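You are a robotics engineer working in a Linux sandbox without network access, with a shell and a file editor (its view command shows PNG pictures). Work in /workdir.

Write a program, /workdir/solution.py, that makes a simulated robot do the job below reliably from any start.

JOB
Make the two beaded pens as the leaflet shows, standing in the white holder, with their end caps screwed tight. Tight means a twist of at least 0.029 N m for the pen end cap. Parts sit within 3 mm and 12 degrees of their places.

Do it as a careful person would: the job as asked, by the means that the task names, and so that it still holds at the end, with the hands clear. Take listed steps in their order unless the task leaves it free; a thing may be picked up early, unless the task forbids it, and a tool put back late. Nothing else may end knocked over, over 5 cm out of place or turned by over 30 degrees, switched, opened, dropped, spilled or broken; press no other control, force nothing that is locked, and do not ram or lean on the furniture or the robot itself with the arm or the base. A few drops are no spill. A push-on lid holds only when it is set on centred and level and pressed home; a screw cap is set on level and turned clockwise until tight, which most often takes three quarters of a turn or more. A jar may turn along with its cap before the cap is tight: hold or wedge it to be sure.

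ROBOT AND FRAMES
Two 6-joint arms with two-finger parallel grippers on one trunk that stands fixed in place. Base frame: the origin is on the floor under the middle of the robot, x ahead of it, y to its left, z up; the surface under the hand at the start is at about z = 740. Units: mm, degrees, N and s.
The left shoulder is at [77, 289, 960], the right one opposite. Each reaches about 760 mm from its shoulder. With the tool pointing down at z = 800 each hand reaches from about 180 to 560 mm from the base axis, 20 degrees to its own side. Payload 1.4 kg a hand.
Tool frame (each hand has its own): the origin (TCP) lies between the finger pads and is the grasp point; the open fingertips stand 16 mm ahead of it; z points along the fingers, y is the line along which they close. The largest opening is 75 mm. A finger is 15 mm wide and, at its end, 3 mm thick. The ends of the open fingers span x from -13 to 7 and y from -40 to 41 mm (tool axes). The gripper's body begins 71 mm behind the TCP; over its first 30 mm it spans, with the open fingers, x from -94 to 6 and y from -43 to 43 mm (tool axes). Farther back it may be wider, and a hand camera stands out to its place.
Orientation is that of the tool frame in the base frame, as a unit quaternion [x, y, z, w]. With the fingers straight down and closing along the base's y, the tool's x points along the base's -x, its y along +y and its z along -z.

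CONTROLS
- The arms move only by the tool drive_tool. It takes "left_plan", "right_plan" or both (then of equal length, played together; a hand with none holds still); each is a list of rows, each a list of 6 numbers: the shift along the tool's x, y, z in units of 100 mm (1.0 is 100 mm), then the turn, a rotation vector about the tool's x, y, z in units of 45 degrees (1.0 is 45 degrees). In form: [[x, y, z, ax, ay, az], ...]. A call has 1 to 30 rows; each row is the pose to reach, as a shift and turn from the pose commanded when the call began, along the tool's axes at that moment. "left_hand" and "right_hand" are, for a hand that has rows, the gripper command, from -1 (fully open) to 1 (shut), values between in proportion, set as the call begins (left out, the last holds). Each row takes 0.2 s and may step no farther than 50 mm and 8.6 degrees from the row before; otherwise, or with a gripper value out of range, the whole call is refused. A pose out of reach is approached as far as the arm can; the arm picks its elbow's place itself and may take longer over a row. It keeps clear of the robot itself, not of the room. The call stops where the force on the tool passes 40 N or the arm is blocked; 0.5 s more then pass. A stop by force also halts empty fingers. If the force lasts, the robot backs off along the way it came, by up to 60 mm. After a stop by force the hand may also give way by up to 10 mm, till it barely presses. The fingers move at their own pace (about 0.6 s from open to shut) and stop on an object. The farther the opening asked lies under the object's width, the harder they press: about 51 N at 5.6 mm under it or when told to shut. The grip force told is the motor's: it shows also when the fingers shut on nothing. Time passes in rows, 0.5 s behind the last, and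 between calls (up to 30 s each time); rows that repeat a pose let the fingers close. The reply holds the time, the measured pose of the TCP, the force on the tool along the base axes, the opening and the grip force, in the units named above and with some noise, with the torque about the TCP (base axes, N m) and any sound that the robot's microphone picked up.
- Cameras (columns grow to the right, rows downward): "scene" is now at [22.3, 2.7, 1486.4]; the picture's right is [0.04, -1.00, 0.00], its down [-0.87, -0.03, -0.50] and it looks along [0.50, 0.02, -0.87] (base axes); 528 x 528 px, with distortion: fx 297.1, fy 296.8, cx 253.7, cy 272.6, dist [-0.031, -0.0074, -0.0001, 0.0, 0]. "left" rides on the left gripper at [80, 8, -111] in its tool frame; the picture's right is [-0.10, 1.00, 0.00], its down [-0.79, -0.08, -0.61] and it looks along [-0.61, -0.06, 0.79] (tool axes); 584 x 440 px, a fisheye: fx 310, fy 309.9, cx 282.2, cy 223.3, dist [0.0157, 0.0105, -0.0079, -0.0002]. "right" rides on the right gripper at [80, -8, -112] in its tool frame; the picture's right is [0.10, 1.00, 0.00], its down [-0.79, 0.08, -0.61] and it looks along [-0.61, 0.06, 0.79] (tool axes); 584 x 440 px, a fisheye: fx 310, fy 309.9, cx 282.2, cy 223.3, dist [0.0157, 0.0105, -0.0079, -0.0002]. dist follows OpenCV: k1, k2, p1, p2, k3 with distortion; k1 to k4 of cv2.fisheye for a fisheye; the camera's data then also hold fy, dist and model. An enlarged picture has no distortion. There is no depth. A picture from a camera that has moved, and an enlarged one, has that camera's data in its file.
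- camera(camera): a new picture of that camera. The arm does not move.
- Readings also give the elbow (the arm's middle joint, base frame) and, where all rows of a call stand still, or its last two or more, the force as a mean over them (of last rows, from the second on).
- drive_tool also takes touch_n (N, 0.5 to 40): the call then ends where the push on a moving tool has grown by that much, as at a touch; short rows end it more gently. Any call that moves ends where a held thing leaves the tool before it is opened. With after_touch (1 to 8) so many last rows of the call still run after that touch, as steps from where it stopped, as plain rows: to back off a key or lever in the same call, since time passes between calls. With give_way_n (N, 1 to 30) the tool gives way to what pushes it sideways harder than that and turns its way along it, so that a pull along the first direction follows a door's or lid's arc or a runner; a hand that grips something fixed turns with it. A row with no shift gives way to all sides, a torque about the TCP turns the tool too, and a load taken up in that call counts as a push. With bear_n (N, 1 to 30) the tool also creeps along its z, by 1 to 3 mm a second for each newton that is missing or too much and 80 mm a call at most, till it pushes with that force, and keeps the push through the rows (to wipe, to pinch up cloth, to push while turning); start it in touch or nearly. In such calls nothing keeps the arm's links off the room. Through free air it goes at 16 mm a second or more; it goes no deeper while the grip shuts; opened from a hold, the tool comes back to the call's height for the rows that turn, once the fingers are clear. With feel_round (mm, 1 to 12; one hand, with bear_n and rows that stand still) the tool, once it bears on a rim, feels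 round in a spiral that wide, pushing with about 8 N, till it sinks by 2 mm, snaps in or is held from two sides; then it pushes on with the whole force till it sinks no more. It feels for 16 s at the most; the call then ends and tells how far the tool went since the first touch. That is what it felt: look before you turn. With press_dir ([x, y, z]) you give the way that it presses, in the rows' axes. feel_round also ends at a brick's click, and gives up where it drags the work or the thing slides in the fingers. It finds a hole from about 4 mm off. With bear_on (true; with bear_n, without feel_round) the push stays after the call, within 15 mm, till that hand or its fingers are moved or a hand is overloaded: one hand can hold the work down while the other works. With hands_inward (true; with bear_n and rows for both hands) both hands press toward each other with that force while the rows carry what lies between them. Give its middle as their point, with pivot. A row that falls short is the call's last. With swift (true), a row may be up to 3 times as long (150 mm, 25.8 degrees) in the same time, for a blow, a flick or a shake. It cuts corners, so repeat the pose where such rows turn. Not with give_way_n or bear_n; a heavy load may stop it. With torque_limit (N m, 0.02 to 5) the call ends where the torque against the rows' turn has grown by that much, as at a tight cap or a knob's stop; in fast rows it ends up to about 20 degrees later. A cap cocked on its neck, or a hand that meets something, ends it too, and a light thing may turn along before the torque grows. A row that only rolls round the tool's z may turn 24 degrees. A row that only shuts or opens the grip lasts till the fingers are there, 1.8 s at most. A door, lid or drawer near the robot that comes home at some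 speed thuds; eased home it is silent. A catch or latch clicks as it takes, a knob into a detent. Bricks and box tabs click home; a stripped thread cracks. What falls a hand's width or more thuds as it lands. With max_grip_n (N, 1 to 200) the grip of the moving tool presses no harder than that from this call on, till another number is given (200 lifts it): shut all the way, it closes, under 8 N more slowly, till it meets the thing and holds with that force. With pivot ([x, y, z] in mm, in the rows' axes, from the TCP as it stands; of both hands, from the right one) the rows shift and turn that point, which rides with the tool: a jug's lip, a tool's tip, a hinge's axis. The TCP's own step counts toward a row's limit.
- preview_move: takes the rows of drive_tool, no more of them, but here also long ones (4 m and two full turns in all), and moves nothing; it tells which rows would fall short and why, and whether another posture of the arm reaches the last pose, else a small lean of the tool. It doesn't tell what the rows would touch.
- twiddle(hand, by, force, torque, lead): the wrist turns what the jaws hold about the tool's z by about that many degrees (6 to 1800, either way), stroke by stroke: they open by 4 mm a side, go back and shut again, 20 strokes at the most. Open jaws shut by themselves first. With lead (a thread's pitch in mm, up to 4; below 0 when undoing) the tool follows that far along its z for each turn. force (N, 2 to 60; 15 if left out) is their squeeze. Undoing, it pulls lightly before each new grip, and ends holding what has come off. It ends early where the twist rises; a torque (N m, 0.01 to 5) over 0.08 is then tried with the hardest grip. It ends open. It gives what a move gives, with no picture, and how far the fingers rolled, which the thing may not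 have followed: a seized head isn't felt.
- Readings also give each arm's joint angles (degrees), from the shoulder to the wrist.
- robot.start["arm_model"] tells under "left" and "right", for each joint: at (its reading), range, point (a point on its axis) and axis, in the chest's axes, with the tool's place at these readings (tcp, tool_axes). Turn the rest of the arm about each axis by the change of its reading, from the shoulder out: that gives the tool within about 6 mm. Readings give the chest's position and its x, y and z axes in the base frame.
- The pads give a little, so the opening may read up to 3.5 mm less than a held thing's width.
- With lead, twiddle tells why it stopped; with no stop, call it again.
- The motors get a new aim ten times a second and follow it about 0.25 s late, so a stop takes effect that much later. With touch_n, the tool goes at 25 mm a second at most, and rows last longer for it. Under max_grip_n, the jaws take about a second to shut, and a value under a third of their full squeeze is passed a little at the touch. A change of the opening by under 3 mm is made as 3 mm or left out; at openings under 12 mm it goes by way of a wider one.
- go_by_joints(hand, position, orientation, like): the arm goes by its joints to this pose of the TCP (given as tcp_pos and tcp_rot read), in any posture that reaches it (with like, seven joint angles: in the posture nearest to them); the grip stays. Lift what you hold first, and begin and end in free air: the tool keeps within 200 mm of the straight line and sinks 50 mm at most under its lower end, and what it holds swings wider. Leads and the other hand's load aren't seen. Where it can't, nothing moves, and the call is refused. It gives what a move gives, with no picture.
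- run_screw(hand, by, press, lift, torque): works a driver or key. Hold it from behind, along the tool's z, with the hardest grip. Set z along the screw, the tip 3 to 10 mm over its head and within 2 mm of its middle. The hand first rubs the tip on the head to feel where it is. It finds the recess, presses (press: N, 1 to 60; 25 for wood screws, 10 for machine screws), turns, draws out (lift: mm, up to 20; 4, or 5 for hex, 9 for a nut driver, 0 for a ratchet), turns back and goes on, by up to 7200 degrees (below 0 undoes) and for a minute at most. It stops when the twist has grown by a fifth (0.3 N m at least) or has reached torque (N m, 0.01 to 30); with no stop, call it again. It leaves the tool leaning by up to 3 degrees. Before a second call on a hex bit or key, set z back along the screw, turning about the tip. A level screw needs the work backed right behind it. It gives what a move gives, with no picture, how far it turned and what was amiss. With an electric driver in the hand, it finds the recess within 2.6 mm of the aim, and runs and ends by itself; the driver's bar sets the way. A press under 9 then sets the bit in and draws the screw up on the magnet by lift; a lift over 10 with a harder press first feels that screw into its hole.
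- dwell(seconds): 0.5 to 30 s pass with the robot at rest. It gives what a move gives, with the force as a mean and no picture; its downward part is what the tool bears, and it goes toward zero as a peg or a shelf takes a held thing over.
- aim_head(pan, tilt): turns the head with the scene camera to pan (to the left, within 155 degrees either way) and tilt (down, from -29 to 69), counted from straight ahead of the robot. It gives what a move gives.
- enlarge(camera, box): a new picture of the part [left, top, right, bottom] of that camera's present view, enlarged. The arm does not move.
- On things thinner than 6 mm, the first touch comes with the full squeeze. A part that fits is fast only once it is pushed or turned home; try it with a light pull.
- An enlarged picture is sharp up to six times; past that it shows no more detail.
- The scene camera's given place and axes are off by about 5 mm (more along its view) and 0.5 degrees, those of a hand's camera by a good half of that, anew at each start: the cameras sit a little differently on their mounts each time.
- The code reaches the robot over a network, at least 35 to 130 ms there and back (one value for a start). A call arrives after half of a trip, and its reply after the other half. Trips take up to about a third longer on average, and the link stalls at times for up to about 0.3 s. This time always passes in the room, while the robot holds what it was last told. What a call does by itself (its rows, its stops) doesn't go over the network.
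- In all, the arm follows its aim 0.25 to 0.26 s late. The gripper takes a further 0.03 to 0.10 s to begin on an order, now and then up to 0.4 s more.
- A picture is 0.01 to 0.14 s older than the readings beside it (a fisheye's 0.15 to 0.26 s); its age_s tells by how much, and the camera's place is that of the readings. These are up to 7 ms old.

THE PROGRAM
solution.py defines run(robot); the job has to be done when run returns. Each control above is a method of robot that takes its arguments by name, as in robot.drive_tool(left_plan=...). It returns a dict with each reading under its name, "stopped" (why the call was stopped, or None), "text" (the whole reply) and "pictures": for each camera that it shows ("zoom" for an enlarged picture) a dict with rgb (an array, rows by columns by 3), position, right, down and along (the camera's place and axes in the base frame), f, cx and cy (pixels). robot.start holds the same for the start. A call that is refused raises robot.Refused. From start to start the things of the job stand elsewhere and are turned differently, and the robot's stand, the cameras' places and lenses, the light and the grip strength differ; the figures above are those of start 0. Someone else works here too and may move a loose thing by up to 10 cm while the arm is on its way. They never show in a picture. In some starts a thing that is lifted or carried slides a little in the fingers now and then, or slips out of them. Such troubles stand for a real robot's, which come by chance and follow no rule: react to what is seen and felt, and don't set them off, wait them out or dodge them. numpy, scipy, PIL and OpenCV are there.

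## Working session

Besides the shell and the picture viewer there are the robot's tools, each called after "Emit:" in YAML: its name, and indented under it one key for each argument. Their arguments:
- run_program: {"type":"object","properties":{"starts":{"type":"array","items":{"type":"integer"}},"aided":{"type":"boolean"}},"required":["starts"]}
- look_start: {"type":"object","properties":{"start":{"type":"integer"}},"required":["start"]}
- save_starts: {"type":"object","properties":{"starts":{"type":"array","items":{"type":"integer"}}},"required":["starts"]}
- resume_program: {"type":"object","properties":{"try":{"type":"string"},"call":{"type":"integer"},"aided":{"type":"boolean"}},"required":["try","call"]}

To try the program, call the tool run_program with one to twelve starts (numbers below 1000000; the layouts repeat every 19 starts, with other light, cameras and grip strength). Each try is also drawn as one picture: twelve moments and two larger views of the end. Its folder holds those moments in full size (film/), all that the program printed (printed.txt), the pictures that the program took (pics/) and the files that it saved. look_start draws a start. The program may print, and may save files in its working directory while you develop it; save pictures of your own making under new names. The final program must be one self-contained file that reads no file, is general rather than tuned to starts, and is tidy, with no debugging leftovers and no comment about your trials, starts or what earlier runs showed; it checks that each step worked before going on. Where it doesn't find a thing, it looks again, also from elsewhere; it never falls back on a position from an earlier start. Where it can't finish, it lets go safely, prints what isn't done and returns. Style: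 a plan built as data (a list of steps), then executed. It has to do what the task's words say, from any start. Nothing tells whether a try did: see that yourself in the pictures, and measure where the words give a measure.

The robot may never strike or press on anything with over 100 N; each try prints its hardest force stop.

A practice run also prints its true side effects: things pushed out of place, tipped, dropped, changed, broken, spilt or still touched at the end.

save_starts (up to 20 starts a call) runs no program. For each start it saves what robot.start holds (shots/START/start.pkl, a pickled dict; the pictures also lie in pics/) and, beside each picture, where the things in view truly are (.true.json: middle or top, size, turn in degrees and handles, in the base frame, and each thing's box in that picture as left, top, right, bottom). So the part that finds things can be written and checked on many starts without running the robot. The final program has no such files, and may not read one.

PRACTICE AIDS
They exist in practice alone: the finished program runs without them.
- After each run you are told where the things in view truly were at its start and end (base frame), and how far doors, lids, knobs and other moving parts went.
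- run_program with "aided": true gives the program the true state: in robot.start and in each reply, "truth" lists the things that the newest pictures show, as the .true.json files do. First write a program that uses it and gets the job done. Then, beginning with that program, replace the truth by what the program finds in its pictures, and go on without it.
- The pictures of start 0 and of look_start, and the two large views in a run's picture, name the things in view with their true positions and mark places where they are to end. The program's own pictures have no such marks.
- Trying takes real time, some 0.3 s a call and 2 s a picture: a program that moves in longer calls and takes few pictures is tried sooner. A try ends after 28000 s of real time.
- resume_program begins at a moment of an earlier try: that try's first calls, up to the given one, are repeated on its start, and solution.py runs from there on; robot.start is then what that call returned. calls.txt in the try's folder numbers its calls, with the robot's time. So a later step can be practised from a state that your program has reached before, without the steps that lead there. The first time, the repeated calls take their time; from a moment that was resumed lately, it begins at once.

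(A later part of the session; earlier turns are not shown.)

```bash
cd /workdir; ls; wc -l src/*; cat src/p8_skills.py
```

```text
dev
pics
runs
shots
solution.py
src
start0
  137 src/p1_geometry.py
  112 src/p2_models.py
  199 src/p3_vision.py
  247 src/p4_belief.py
  212 src/p5_motion.py
  182 src/p6_postures.py
  133 src/p7_search.py
  439 src/p8_skills.py
   49 src/p9_plan.py
 1710 total


# ---------------------------------------------------------------- skills

class Finder(Rig):
    """Looking for things."""

    def __init__(self, robot):
        super().__init__(robot)
        for name in FURNITURE:
            self.world.put(name, None, frame(), ON_TABLE, SHAPES[name])
        for name in SEATS:
            self.world.seat(name)

    def along(self, name, *heights):
        return [self.world.point(name, height * UP) for height in heights]

    def park(self, hand):
        if np.linalg.norm(self.world.point(hand) - parked(hand)[:3, 3]) > 30:
            self.travel(hand, parked(hand))

    def look(self, camera, names, points=None, margin=10.0, least=FOUND):
        """Take a picture and fit these things in it. Tells for each whether it was found."""
        view = self.picture(camera, points, margin)
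        return [self.world.fit(view, name, least) for name in names]

    def see(self, camera, names, points=None, margin=10.0):
        """Look, where the last of the things has to be found; if it isn't, look again more widely."""
        if not self.look(camera, names, points, margin)[-1]:
            self.world.doubt(names[-1])
            if not self.look(camera, names, points, margin + 10)[-1]:
                raise Trouble("the %s is not where it was" % names[-1])

    def find(self, name, view, known):
        """Search a view of the table for a piece of furniture and check it in a closer one."""
        world, before = self.world, self.world.pose(name)
        poses = sweep(view, world.pose("scene camera"), marks(world, name), near=before[:3, 3] if known else None)
        for pose in [before] * known + poses:
            if (known or name == "holder") and pose[:3, 0] @ before[:3, 0] < 0:
                pose = pose @ frame(rot=turn(z=180))
            world.put(name, None, pose, (12, 12, 0.02, 0.02, 0.02, 4))
            if self.look("scene", [name], [world.point(name, 20 * UP)], 120, least=0.5)[0]:
                world.loosen(name, (4, 4, 0, 0, 0, 1))
                return True
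        world.put(name, None, before, ON_TABLE)
        return False

    def find_furniture(self):
        world, missing, known = self.world, FURNITURE, "backdrop" in self.world.things
        for hand in SHOULDERS:
            self.park(hand)
        for pan, tilt in ((0, 58), (25, 50), (-25, 50)):
            self.robot.aim_head(pan=pan, tilt=tilt)
            self.picture("scene")
            view = self.picture("scene", [(*corner, TABLE) for corner in itertools.product(*WORK_AREA)], 0)
            missing = [name for name in missing if not self.find(name, view, known)]
            if not missing:
                break
        if not known:
            if missing:
                raise Trouble("the %s is not to be found" % missing[0])
            pose, solids = backdrop(world)
            world.put("backdrop", None, pose, np.zeros(6), solids)

    def survey(self, hand, *names):
        """Look at furniture from near by, which also shows how the arm's readings are off."""
        world = self.world
        self.park(OTHER[hand])
        for name in names:
            self.travel(hand, vantage(world, hand, [world.point(name, 20 * UP)], 250, 60, subject=list(world.things)))
            self.see(hand, [hand, name])

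    def inspect(self, name):
        """Tells whether a pen or a part is where it is believed to be, looking from up to two sides."""
        world, parent = self.world, self.world.things[name].parent
        hand, points = nearer_hand(world.point(name)), [solid.middle for solid in world.bodies([name], None)]
        self.park(OTHER[hand])
        for aside in (-30, 30):
            self.travel(hand, vantage(world, hand, points, 200, 25 if points[0][2] > TABLE + 60 else 45,
                                      [bearing(hand, points[0]) + aside], subject=[name, parent]))
            self.look(hand, [hand] + [other for other in world.lineage(name) if other in FURNITURE])
            if self.look(hand, [parent] * (parent in PENS_AT_REST) + [name], points, 50, least=0.58)[-1]:
                return True
        return False

    def examine(self, name, place):
        """Look at a place from several sides. Tells whether the loose thing is there, and learns how it lies."""
        world, hand = self.world, nearer_hand(place[:3, 3])
        guesses, evidence = first_guesses(name, place, 30), 0
        self.park(OTHER[hand])
        for count, (aside, slope) in enumerate(((0, 65), (-55, 40), (55, 40), (0, 35))):
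            middle = guesses[0][1][:3, 3]
            self.travel(hand, vantage(world, hand, [middle], 170 if name in PARTS else 230, slope,
                                      [bearing(hand, middle) + aside]))
            self.look(hand, [hand, min(FURNITURE, key=lambda other: np.linalg.norm(world.point(other) - middle))])
            view = self.picture(hand, [middle], 28 if name in PARTS else 110)
            guesses = refined(world, view, name, guesses)[:14]
            score, pose, _ = guesses[0]
            if score < 0.04 + 0.13 * count:
                return False
            if name.endswith("round"):
                evidence += bore_evidence(world, view, pose[:3, 3])
                pose = frame(pose[:3, 3], aligning(UP, bore_axis(evidence)))
        world.put(name, None, pose @ frame(-bulk(name)), (2, 2, 2, *[0.5 if name.endswith("round") else 2.5] * 3))
        return True

    def retrieve(self, name):
        """Search for a pen or a part that has fallen or been moved: from the head, then from a hand."""
        world = self.world
        last = np.r_[world.point(name, bulk(name))[:2], TABLE + 15]
        hand = nearer_hand(last)
        for camera, value in (("scene", 130), (hand, 0), ("scene", 400), (hand, -50), (hand, 50)):
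            self.park(OTHER[hand])
            if camera == "scene":
                self.park(hand)
                view = self.picture(camera, [last], value)
            else:
                self.travel(hand, vantage(world, hand, [last], 260, 65, [bearing(hand, last) + value]))
                view = self.picture(hand)
            places = [(*refined(world, view, name, first_guesses(name, place, 90))[0][:2], place)
                      for place in itertools.islice(loose_places(world, view, name), 10)]
            for score, pose, place in sorted(places, key=lambda found: -found[0])[:2]:
                if score > 0.05 and self.examine(name, frame(pose[:3, 3], place[:3, :3])):
                    return
        raise Trouble("the %s is not to be found" % name)


class Maker(Finder):
    """The steps of the job."""

    def __init__(self, robot):
        super().__init__(robot)
        self.holes = {}    # for each pen, the mouth of its hole in the holder's axes
        self.put = None    # the orientation in which the thing in hand is to be brought
        self.taken = None  # the pose in which the hand took it

    def hole(self, name):
        """The mouth of the hole for this pen, in the holder's axes: the pink pen stands to the left."""
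        if not self.holes:
            holes = [np.array([x, 0, HOLDER_TOP]) for x in HOLES]
            self.holes = dict(zip(PENS_AT_REST, sorted(holes, key=lambda hole: -self.world.point("holder", hole)[1])))
        return self.holes[name]

    def land(self, name, base):
        """Enter a pen as standing in the holder, or a part as resting on what its pen bears so far."""
        world = self.world
        if base == "holder":
            return world.put(name, base, frame((*self.hole(name)[:2], HOLE_FLOOR)), IN_HOLE)
        height = CAP_SEAT if PARTS[name].solids is CAP else BARREL_TOP + sum(PARTS[n].height for n in world.borne(base))
        spin = heading((inverse(world.pose(base)) @ world.pose(name))[:2, 0])
        world.put(name, base, frame(height * UP, turn(z=spin)), (0.4, 0.4, 0.4, 2, 2, 15))

    def close_in(self, hand, name, spot, rot, margin):
        """Bring the open fingers round a spot, given in a thing's axes, checking by eye."""
        world = self.world
        self.move(hand, backed(tool_at(world.point(name, spot), rot), 3), step=12)
        for within in np.outer(np.linspace(1, 2, 6), (1.8, 1.2, 2.0)):
            self.creep(hand, world.point(hand, GRASP), world.point(name, spot), rot, 0.7 * within, tries=3)
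            self.see(hand, [name], [world.point(name, spot)], margin)
            if (np.abs((world.point(name, spot) - world.point(hand, GRASP)) @ rot) < within).all():
                return
        raise Trouble("the fingers don't come round the " + name)

    def seize(self, hand, name, width, force):
        """Shut the fingers on something of about this width."""
        if not max(EMPTY, width - 3) < self.grip(hand, 0, force) < width + 1.5:
            self.grip(hand, width + 12)
            raise Trouble("the fingers missed the " + name)

    def upright(self, hand, name, foot):
        """The tool pose at which the held thing stands upright on a point."""
        held = inverse(self.world.pose(hand)) @ self.world.pose(name)
        rot = aligning(self.put @ held[:3, 2], UP) @ self.put
        return frame(foot - rot @ held[:3, 3], rot)

    def lean(self, name):
        return np.degrees(np.arccos(min(1, self.world.pose(name)[2, 2])))

    # ------------------------------------------------------------ pens

    def take_pen(self, name):
        world = self.world
        if world.lost(name):
            self.retrieve(name)
        hand, hold, take, self.put = pen_grasp(world, name, world.point("holder", self.hole(name)))
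        self.park(OTHER[hand])
        self.grip(hand, 22)
        self.travel(hand, backed(tool_at(world.point(name, hold * UP), take), 40))
        self.see(hand, [hand, world.things[name].parent or name])
        self.see(hand, [name], self.along(name, 20, 140), 30)
        self.close_in(hand, name, hold * UP, take, 55)
        self.seize(hand, name, 2.1, 25)
        self.taken = world.pose(hand)
        world.pinch(name, hand, hold)
        self.move(hand, shifted(world.pose(hand), 35 * UP), step=12)
        self.see(hand, [name], self.along(name, 40, 140))

    def stand_pen(self, name):
        world = self.world
        if world.things[name].parent == "holder":
            return
        if world.things[name].parent not in SHOULDERS:
            self.take_pen(name)
        hand = world.things[name].parent
        watcher, yaw = OTHER[hand], heading(self.put[:, 2])

        def span(*heights):
            return [world.point("holder", self.hole(name)) + z * UP for z in heights]

        self.travel(hand, self.upright(hand, name, span(20)[0]))
        self.travel(watcher, vantage(world, watcher, span(0, 40, 80), 260, 25, (yaw - 80, yaw + 80), subject=["holder"]))
        world.shake(name, 1.5, 2)
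        self.see(watcher, ["holder"])
        self.look(hand, [name])
        for height in (10, 5, 5, 5, 5, 5, 5, 5):
            self.see(watcher, ["holder", name], span(-10, 130))
            self.look(hand, [name], self.along(name, 40, 140))
            tip = world.point(name) - span(0)[0]
            if self.lean(name) > 2.5 or tip[2] > 13:
                self.move(hand, self.upright(hand, name, span(height)[0]), step=4)
            elif np.linalg.norm(tip[:2]) > 1.6:
                self.creep(hand, world.point(name), span(height)[0], np.eye(3), (1, 1, 3), tries=3)
            else:
                break
        if not self.creep(hand, world.point(name), span(-23)[0], np.eye(3), (2.5, 2.5, 3.5), step=9, tries=7):
            raise Trouble("the %s does not go into its hole" % name)
        self.grip(hand, 30)
        self.land(name, "holder")
        self.move(hand, backed(world.pose(hand), 45))
        self.see(watcher, ["holder", name], span(-10, 130))

    # ------------------------------------------------------------ beads and caps

    def take_part(self, name, pen_name):
        world, part = self.world, PARTS[name]
        if world.lost(name):
            self.retrieve(name)
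        loose = world.things[name].parent is None
        hand, grasp, self.put = part_grasp(world, name, world.point(pen_name, ROD_TOP * UP))
        self.park(OTHER[hand])
        self.grip(hand, part.across(grasp) + 12)
        self.travel(hand, shifted(backed(world.pose(name) @ grasp, 35), 10 * UP))
        self.see(hand, [hand, world.things[name].parent or name])
        self.close_in(hand, name, carry(grasp, GRASP), (world.pose(name) @ grasp)[:3, :3], 30)
        self.seize(hand, name, part.across(grasp), 15)
        self.look(hand, [name], self.along(name, part.hold), 20)
        self.taken = world.pose(hand)
        world.pinch(name, hand, part.hold, part.faces)
        if loose and part.faces:
            world.loosen(name, (0.7, 0.7, 0.7, 4, 4, 4))
        self.move(hand, shifted(world.pose(hand), 25 * UP), step=5)
        self.look(hand, [name], self.along(name, part.hold), 20)

    def foot(self, name, pen_name):
        """Where a part's foot is from the rod's top."""
        return self.world.point(name) - self.world.point(pen_name, ROD_TOP * UP)

    def entered(self, name, pen_name):
        """Tells whether the rod's top is inside a part. A cap then clings to the thread and must not be lifted."""
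        foot = self.foot(name, pen_name)
        return foot[2] < -2 and np.linalg.norm(foot[:2]) < (4.5 if PARTS[name].solids is CAP else 2.5)

    def watch(self, name, pen_name, low=-20, high=20):
        """Look with both hands' cameras at a held part and at the rod or, where that is hidden, its last bead."""
        world, hand = self.world, self.world.things[name].parent
        span, marks = self.along(pen_name, ROD_TOP + low, ROD_TOP + high), [pen_name] + world.borne(pen_name)[-1:]
        for margin in (10, 25, 45):
            views = [self.picture(camera, span, margin) for camera in (OTHER[hand], hand)]
            seen = np.array([(any(world.fit(view, mark) for mark in marks), world.fit(view, name)) for view in views])
            if seen[0, 0] and seen[:, 1].any():
                return
            world.doubt(pen_name)
            world.doubt(name)
        raise Trouble("the %s is not to be seen at the rod" % name)

    def bring(self, name, pen_name):
        """Bring a part over the rod's top, with the other hand's camera watching from the side."""
        world = self.world
        if world.things[name].parent not in SHOULDERS:
            self.take_part(name, pen_name)
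        hand, yaw = world.things[name].parent, heading(self.put[:, 2])
        span = self.along(pen_name, *ROD_TOP + np.array([-40, -20, 0, 10]))
        self.travel(hand, self.upright(hand, name, span[2] + 16 * UP))
        self.travel(OTHER[hand], vantage(world, OTHER[hand], span, 225, 15, (yaw - 100, yaw + 100),
                                         (self.upright(hand, name, span[2]), world.opening[hand]),
                                         [pen_name, *world.borne(pen_name)]))
        world.loosen(pen_name, (0, 0, 0, 0.5, 0.5, 0))
        world.shake(name, 1.2, 1.5)
        self.watch(name, pen_name, -110, 30)
        return hand

    def guide(self, hand, name, pen_name, foot, within, **options):
        """Creep till a part's foot is at this place from the rod's top."""
        goal = self.world.point(pen_name, ROD_TOP * UP) + foot
        self.creep(hand, self.world.point(name), goal, np.eye(3), within, **options)

    def enter(self, hand, name, pen_name):
        """Lower a part round the rod's top; where it catches on it, lift it and try a little aside."""
        world = self.world
        for aside in [(0, 0)] * 2 + [0.8 * turn(z=yaw)[:2, 0] for yaw in range(0, 720, 144)]:
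            for _ in range(3):
                if self.lean(name) > 4:
                    self.move(hand, self.upright(hand, name, world.point(pen_name, ROD_TOP * UP) + 8 * UP), step=3)
                self.guide(hand, name, pen_name, np.r_[aside, 4.5], (0.7, 0.7, 2.5))
                self.watch(name, pen_name)
                if (np.abs(self.foot(name, pen_name) - np.r_[aside, 4]) < (0.9, 0.9, 4)).all():
                    break
            above = self.aim[hand][:3, 3]
            self.guide(hand, name, pen_name, np.r_[aside, -5.5], (1.3, 1.3, 2), tries=2, step=10)
            self.watch(name, pen_name, -35, 15)
            if self.entered(name, pen_name):
                return
            self.nudge(hand, above + 2 * UP - self.aim[hand][:3, 3])
            world.loosen(pen_name, (0, 0, 0, 0.5, 0.5, 0))
            world.shake(name, 1, 3)
            self.watch(name, pen_name)
        raise Trouble("the %s does not go over the rod" % name)

    def release(self, name, pen_name):
        hand = self.world.things[name].parent
        self.grip(hand, self.world.opening[hand] + 19)
        self.land(name, pen_name)

    def thread(self, name, pen_name):
        """Put a bead on the rod, or the cap on its thread."""
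        if self.world.things[name].parent == pen_name:
            return
        hand = self.bring(name, pen_name)
        self.enter(hand, name, pen_name)
        depth, within = (6, 1.6) if PARTS[name].solids is CAP else (14, 3)
        self.guide(hand, name, pen_name, -depth * UP, (2, 2, within), tries=2)
        self.release(name, pen_name)
        self.move(hand, backed(self.world.pose(hand), 50))
        self.see(OTHER[hand], [pen_name, name], self.along(pen_name, 60, 160))

    def tighten(self, name, pen_name):
        """One hand holds the barrel; the other turns the cap stroke by stroke until it resists."""
        world, hold = self.world, CAP_HOLD - CAP_SEAT
        self.thread(name, pen_name)
        holder, rot, tilt, first, last = screwing_postures(world, pen_name, name)
        hand = OTHER[holder]

        def miss():
            return world.point(name, hold * UP) - world.point(hand, GRASP)

        def swing(to, lead, **options):
            """Turn the hand about the cap, with its command shifted by lead. Tells if it got through."""
            start = to + wrap(heading(self.world.pose(hand)[:3, 2]) - to)
            poses = [shifted(world.reading_for(hand, tool_at(world.point(name, hold * UP), stance(yaw, tilt))), lead)
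                     for yaw in np.linspace(start, to, int(abs(to - start) / 7) + 2)[1:]]
            return self.play(hand, through([self.aim[hand], *poses], 45, 8) + poses[-1:] * 2, **options)

        self.park(hand)
        self.grip(holder, 26)
        self.travel(holder, backed(tool_at(world.point(pen_name, BARREL_HOLD * UP), rot), 45))
        self.see(holder, [holder, "holder", pen_name])
        self.close_in(holder, pen_name, BARREL_HOLD * UP, rot, 40)
        self.seize(holder, pen_name, 12, 200)
        world.loosen(pen_name, (0, 0, 0, 1, 1, 0))
        self.grip(hand, STROKE_OPENING)
        self.travel(hand, backed(tool_at(world.point(name, (hold + 12) * UP), stance(first, tilt)), 22))
        self.see(hand, [hand, pen_name, name], self.along(pen_name, 60, 165))
        self.close_in(hand, name, hold * UP, stance(first, tilt), 25)
        forth = back = self.aim[hand][:3, 3] - world.read_pose[hand][:3, 3]
        swing(last, forth)
        forth = forth + miss()
        turned, stops = 0, 0
        while stops < 3:
            if turned > 2600:
                raise Trouble("the %s does not come tight" % name)
            world.loosen(pen_name, (0, 0, 0, 0.5, 0.5, 0))
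            swing(first, back)
            back = back + 0.7 * miss()
            self.see(hand, [name], self.along(name, -25, 12))
            self.creep(hand, world.point(hand, GRASP), world.point(name, hold * UP), stance(first, tilt), (2, 1.3, 2), tries=4)
            self.seize(hand, name, 12, 200)
            through_it = swing(last, forth - 2 * UP, torque_limit=0.08 if turned < 1700 else 0.05)
            stops = 0 if through_it else stops + 1
            turned += max(10, wrap(first - heading(world.pose(hand)[:3, 2])))
            self.grip(hand, STROKE_OPENING)
        self.move(hand, shifted(world.pose(hand), 25 * UP))
        self.grip(holder, 26)
        self.move(holder, backed(world.pose(holder), 45))
        world.loosen(pen_name, (0, 0, 0, 1, 1, 0))
        self.see(hand, [pen_name, name], self.along(pen_name, 100, 165))

    # ------------------------------------------------------------ getting clear

    def disengage(self):
        """Ease off, let go of what stands, and draw both hands out of the work."""
        world = self.world
        for hand in SHOULDERS:
            self.play(hand, through([self.aim[hand], world.read_pose[hand]], 10, 5))
        for hand in sorted(SHOULDERS, key=lambda hand: -world.point(hand)[2]):
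            if world.borne(hand):
                self.play(hand, through([self.aim[hand], shifted(self.aim[hand], 40 * UP)], 6, 5))
            elif Room(world, hand).clearance([world.pose(hand)], world.opening[hand]) < 15:
                self.grip(hand, max(world.opening[hand], 26))
                self.play(hand, through([self.aim[hand], backed(self.aim[hand], 45)], 12, 5))

    def suppose_fall(self, name, base):
        """A thing has left the fingers: it fell on its base or its old place if it was over one, else it is lost."""
        world, foot = self.world, self.world.point(name)
        for enter in (lambda: self.land(name, base), lambda: world.seat(name)):
            enter()
            if np.linalg.norm((world.point(name) - foot)[:2]) < 10:
                return world.doubt(name)
        world.lose(name, foot)

    def recover(self, name=None, base="holder", *_):
        """After a trouble with a thing that is to go on a base: get clear, and see where everything is now."""
        world, movable = self.world, name in SEATS
        if movable and world.things[name].parent in SHOULDERS:
            if world.opening[world.things[name].parent] < EMPTY:
                self.suppose_fall(name, base)
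            elif name in PARTS and self.entered(name, base):
                self.release(name, base)
        self.disengage()
        self.find_furniture()
        if movable and world.things[name].parent not in SHOULDERS and not world.lost(name) and not self.inspect(name):
            world.lose(name, world.point(name))

    def withdraw(self):
        for hand in SHOULDERS:
            self.park(hand)

    def give_up(self):
        """Set down what a hand still holds where it was taken, and withdraw."""
        world = self.world
        self.disengage()
        for hand in SHOULDERS:
            for name in world.borne(hand):
                if world.opening[hand] > EMPTY:
                    self.travel(hand, shifted(self.taken, 30 * UP))
                    self.play(hand, through([self.aim[hand], world.reading_for(hand, self.taken)], 3, 5), touch_n=6)
                    self.grip(hand, world.opening[hand] + 14)
                world.lose(name, world.point(name))
                self.move(hand, backed(world.pose(hand), 45))
        self.withdraw()
```

```bash
cd /workdir; cat src/p4_belief.py src/p9_plan.py
```

```text
# ---------------------------------------------------------------- where everything is

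SHOULDERS = {"left": np.array([60.0, 300.0]), "right": np.array([60.0, -300.0])}
OTHER = {"left": "right", "right": "left"}
JOINTS = [0, 1, 3, 4, 5, 6]  # the entries of the joint readings that belong to real joints
PLAY = np.array([1.2, 1.2, 1.2, 0.6, 0.6, 0.6])  # of a tool's pose, beyond its joints' zero errors
ON_TABLE = (6, 6, 0.02, 0.02, 0.02, 2)
ON_PIN = (0.25, 0.25, 0.1, 0.5, 0.5, 2)
ON_REST = (0.2, 0.5, 1.5, 0.4, 0.2, 0.01)
IN_HOLE = (0.2, 0.2, 0.3, 0.8, 0.8, 0.01)
NUDGE = (0.9, 0.9, 0.9, 0.3, 0.3, 0.3)
FOUND = 0.42  # the share of its outline by which a thing counts as seen


def joint_angles(hand, pose):
    """The six joint angles for a tool pose, or None where it is out of reach."""
    side = 1 if hand == "left" else -1
    wrist = carry(pose, (-44, 0, -166.3))
    reach = wrist[:2] - SHOULDERS[hand]
    m = turn(z=-heading(reach)) @ pose[:3, :3] @ stance(0, 0).T
    pitch, lean, roll = np.arctan2(m[0, 2], m[2, 2]), np.arcsin(-m[1, 2]), np.arctan2(m[1, 0], m[1, 1])
    out, up = np.hypot(*reach) + 74 * np.sin(pitch) - 20, wrist[2] + 74 * np.cos(pitch) - 960
    upper, fore = 264.0, np.hypot(245, 60)
    cosine = (out ** 2 + up ** 2 - upper ** 2 - fore ** 2) / (2 * upper * fore)
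    if abs(cosine) > 1:
        return None
    bend = np.arccos(cosine)
    shoulder = np.arctan2(out, up) - np.arctan2(fore * np.sin(bend), upper + fore * cosine)
    elbow = bend + np.arctan2(60, 245)
    angles = np.degrees([shoulder, elbow, np.pi + pitch - shoulder - elbow, np.pi / 2 + side * lean, side * roll])
    return np.r_[-side * heading(reach), angles]


@dataclass
class Thing:
    parent: str | None
    seat: np.ndarray  # its pose in its parent's axes, before correction
    solids: list


class World:
    """A Kalman filter over the poses of things and cameras and over the arms' errors."""

    def __init__(self, start):
        self.state, self.cov, self.slots = np.zeros(0), np.zeros((0, 0)), {}
        self.things, self.read_pose, self.axes, self.opening = {}, {}, {}, {}
        self.arm_model = start["arm_model"]
        self.chest = np.array(start["chest position"])
        self.rng = np.random.default_rng(0)
        for hand in SHOULDERS:
            self.reset(hand + " joints", (1.2, 1.0, 1.0, 2.0, 2.2, 5.0), (0, -0.8, 1.0, 0, 0, 0))
            self.reset(hand, PLAY)
        self.take_readings(start)
        for camera in ("scene", "left", "right"):
            pose = View(camera, start["pictures"][camera]).read_pose
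            if camera == "scene":
                self.put("scene camera", None, pose, (4, 4, 7, 0.45, 0.45, 0.45), [])
            else:
                mount = inverse(self.read_pose[camera]) @ pose
                self.put(camera + " camera", camera, mount, (2.5, 2.5, 4, 0.3, 0.3, 0.3), [])

    def reset(self, key, sigma, mean=0.0):
        if key not in self.slots:
            self.slots[key] = len(self.state) + np.arange(6)
            self.state, self.cov = np.r_[self.state, np.zeros(6)], np.pad(self.cov, (0, 6))
        self.loosen(key, sigma, keep=0)
        self.state[self.slots[key]] = mean

    def loosen(self, key, sigma, keep=1.0):
        """Admit that this pose may have changed by about sigma."""
        slot = self.slots[key]
        self.state[slot] *= keep
        self.cov[slot] *= keep
        self.cov[:, slot] *= keep
        self.cov[slot, slot] += np.square(sigma)

    def put(self, name, parent, seat, sigma, solids=None):
        self.things[name] = Thing(parent, seat, self.things[name].solids if solids is None else solids)
        self.reset(name, sigma)

    def lose(self, name, point):
        """Until it is found again, a thing is kept out of the way, on the floor under the point where it was."""
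        self.put(name, None, frame(point * [1, 1, 0]), np.zeros(6))

    def lost(self, name):
        return self.point(name)[2] < TABLE / 2

    def pinch(self, name, hand, height, faces=0):
        """The fingers have shut on a thing at this height, which centres it and sets it square to the pads."""
        held = inverse(self.pose(hand)) @ self.pose(name)
        middle, axis = carry(held, height * UP) * [1, 0, 1], unit(held[:3, 2] * [1, 0, 1])
        square = np.c_[np.cross([0, 1, 0], axis), [0, 1, 0], axis]
        rot = max((square @ turn(z=spin) for spin in range(0, 360, 90 if faces == 2 else 360)),
                  key=lambda option: option[:, 1] @ held[:3, 1])
        self.put(name, hand, frame(middle - height * axis, rot), np.zeros(6))
        self.shake(name, 0.7, 2)
        self.loosen(name, (0, 0.35, 0, 0.7, 0, 0.7))

    def shake(self, name, shift, angle):
        """Admit that a held thing may have slid and turned between the pads."""
        slot, tool = self.slots[name], inverse(self.pose(name)) @ self.pose(self.things[name].parent)
        x, y, z = tool[:3, :3].T
        ways = np.array([np.r_[shift * x, 0, 0, 0], np.r_[shift * z, 0, 0, 0],
                         angle * np.r_[np.radians(np.cross(carry(tool, GRASP), y)), y]])
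        self.cov[np.ix_(slot, slot)] += ways.T @ ways

    def doubt(self, name):
        """Admit that a thing is not quite where it was believed to be."""
        if self.things[name].parent in SHOULDERS:
            self.shake(name, 3, 7)
        elif name in FURNITURE:
            self.loosen(name, (2, 2, 0, 0, 0, 1))
        elif self.things[name].parent == "holder":
            self.loosen(name, (0.3, 0.3, 0.3, 1, 1, 0))
        else:
            self.loosen(name, (2, 2, 2, 1, 1, 1))

    def take_readings(self, reply):
        for hand in SHOULDERS:
            rot = Rotation.from_quat(reply[hand + "_tcp_rot"]).as_matrix()
            self.take_pose(hand, frame(reply[hand + "_tcp_pos"], rot))
            self.opening[hand] = reply[hand + "_gripper_width"]
            self.axes[hand] = self.joint_axes(hand, np.take(reply[hand + "_joint angles"], JOINTS))

    def take_pose(self, hand, pose):
        if hand in self.read_pose:
            step = untwist(inverse(self.read_pose[hand]) @ pose)
            keep = np.exp(-np.linalg.norm(step[:3]) / 80 - np.linalg.norm(step[3:]) / 30)
            self.loosen(hand, PLAY * np.sqrt(1 - keep ** 2), keep)
        self.read_pose[hand] = pose

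    def joint_axes(self, hand, angles):
        """A point and the direction of each joint's axis at these readings."""
        model, link, axes = self.arm_model[hand], np.eye(4), []
        for k, angle in zip(JOINTS, angles):
            point, axis = self.chest + model["point"][k], unit(np.array(model["axis"][k]))
            axes.append((carry(link, point), link[:3, :3] @ axis))
            link = link @ swivel(point, axis * (angle - model["at"][k]))
        return axes

    def actual(self, hand, read_pose, axes, state):
        """Where the tool truly is at a reading, with the joints' axes as they lie then."""
        pose = read_pose @ twist(state[self.slots[hand]])
        for (point, axis), error in list(zip(axes, state[self.slots[hand + " joints"]]))[::-1]:
            pose = swivel(point, axis * error) @ pose
        return pose

    def reading_for(self, hand, target):
        """What the arm will read when its tool is truly at the target."""
        pose = target @ inverse(self.pose(hand)) @ self.read_pose[hand]
        for _ in range(3):
            angles = joint_angles(hand, pose)
            if angles is not None:
                pose = target @ inverse(self.actual(hand, pose, self.joint_axes(hand, angles), self.state)) @ pose
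        return pose

    def pose(self, name, state=None):
        state = self.state if state is None else state
        if name in SHOULDERS:
            return self.actual(name, self.read_pose[name], self.axes[name], state)
        thing = self.things[name]
        pose = self.pose(thing.parent, state) @ thing.seat if thing.parent else thing.seat
        return pose @ twist(state[self.slots[name]])

    def point(self, name, local=(0, 0, 0)):
        return carry(self.pose(name), local)

    def borne(self, name):
        """The things that a hand holds or a pen bears."""
        return [other for other, thing in self.things.items() if thing.parent == name and thing.solids]

    def lineage(self, name):
        if name in SHOULDERS:
            return [name, name + " joints"]
        return [name] + self.lineage(self.things[name].parent) if name else []

    def relation(self, camera, name, state):
        """A thing's pose in a camera's axes, and how that changes with the state."""
        def relative(values):
            return inverse(self.pose(camera, values)) @ self.pose(name, values)

        pose, gain = relative(state), np.zeros((6, len(state)))
        back = inverse(pose)
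        for key in set(self.lineage(camera)) ^ set(self.lineage(name)):
            for k in self.slots[key]:
                nudged = state.copy()
                nudged[k] += 0.01
                change = back @ relative(nudged)
                gain[:, k] = np.r_[change[:3, 3], np.degrees([change[2, 1], change[0, 2], change[1, 0]])] / 0.01
        return pose, gain

    def solids(self, name):
        return fingers(self.opening[name], "black") if name in SHOULDERS else self.things[name].solids

    def bodies(self, names, base):
        """The solids of these things, in the axes of another or of the room."""
        back = inverse(self.pose(base)) if base else np.eye(4)
        return [solid.placed(place) for name in names for place in [back @ self.pose(name)]
                for solid in self.solids(name)]

    def fit(self, view, name, least=FOUND):
        """Find a thing in a view near where it is expected, and learn from it. Tells if it is there.

        A piece of furniture is fitted together with all that it bears.
        """
        camera, everything = view.camera + " camera", [*self.things, *SHOULDERS]
        names = [other for other in everything if other == name or name in FURNITURE and name in self.lineage(other)]
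        pose, gain = self.relation(camera, name, self.state)
        wide = 1.5 * gain @ self.cov @ gain.T + np.diag(np.square(NUDGE))
        task = (view, pose, wide, self.bodies(names, name),
                self.bodies([other for other in everything if other not in names], camera), self.rng)
        delta, info, found = register(*task)
        if found < 0.7 and name in PARTS:  # shade may hide a paint
            plain = register(*task, painted=False)
            if plain[2] > max(0.7, found + 0.15):
                delta, info, found = plain
        if found < least:
            return False
        evidence = (pose @ twist(delta), info, np.linalg.solve(wide, delta))
        state, cov, surprise = self.weigh(camera, name, *evidence)
        if surprise > 25:
            for key in set(self.lineage(camera)) ^ set(self.lineage(name)):
                if key in SHOULDERS or key == name:
                    self.loosen(key, NUDGE)
            state, cov, _ = self.weigh(camera, name, *evidence)
        self.state, self.cov = state, cov
        return True

    def weigh(self, camera, name, seen, info, pull):
        """The state and covariance after seeing a thing at a pose, and how unlikely that was."""
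        state = self.state
        for _ in range(3):
            pose, gain = self.relation(camera, name, state)
            spread = self.cov @ gain.T
            cov = gain @ spread
            miss = untwist(inverse(seen) @ pose) + gain @ (self.state - state)
            step = np.linalg.solve(np.eye(6) + info @ cov, pull - info @ miss)
            state = self.state + spread @ step
        miss = miss + cov @ step
        left = self.cov - spread @ np.linalg.solve(np.eye(6) + info @ cov, info) @ spread.T
        return state, (left + left.T) / 2, step @ cov @ step + miss @ info @ miss

    def seat(self, name):
        """Enter a pen as lying on the rest, or a part as standing on its pin."""
        self.put(name, *SEATS[name], ON_PIN if name in PARTS else ON_REST, SHAPES[name])


# ---------------------------------------------------------------- the job

PLAN = [
    ("find_furniture",),
    ("survey", "right", "right board", "holder"),
    ("survey", "left", "left board", "holder", "rest"),
    ("stand_pen", "pink pen"),
    ("thread", "white round", "pink pen"),
    ("thread", "beige faceted", "pink pen"),
    ("thread", "yellow flower", "pink pen"),
    ("thread", "pink round", "pink pen"),
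    ("thread", "left cap", "pink pen"),
    ("tighten", "left cap", "pink pen"),
    ("stand_pen", "teal pen"),
    ("thread", "purple round", "teal pen"),
    ("thread", "blue star", "teal pen"),
    ("thread", "orange faceted", "teal pen"),
    ("thread", "green round", "teal pen"),
    ("thread", "right cap", "teal pen"),
    ("tighten", "right cap", "teal pen"),
    ("withdraw",),
]
ATTEMPTS = 6


def carry_out(maker, step, troubles):
    """Do a step of the plan, recovering from troubles. Tells whether it got done."""
    skill, *things = step
    for attempt in range(ATTEMPTS):
        try:
            if attempt:
                maker.recover(*things)
            getattr(maker, skill)(*things)
            return True
        except troubles as trouble:
            print("%s: %s" % (" / ".join(step), trouble))
    return False


def run(robot):
    maker, troubles = Maker(robot), (Trouble, robot.Refused, np.linalg.LinAlgError)
    for done, step in enumerate(PLAN):
        if not carry_out(maker, step, troubles):
            print("Not done:", "; ".join(" / ".join(left) for left in PLAN[done:]))
            carry_out(maker, ("give_up",), troubles)
            return
    print("Both pens are made.")
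```

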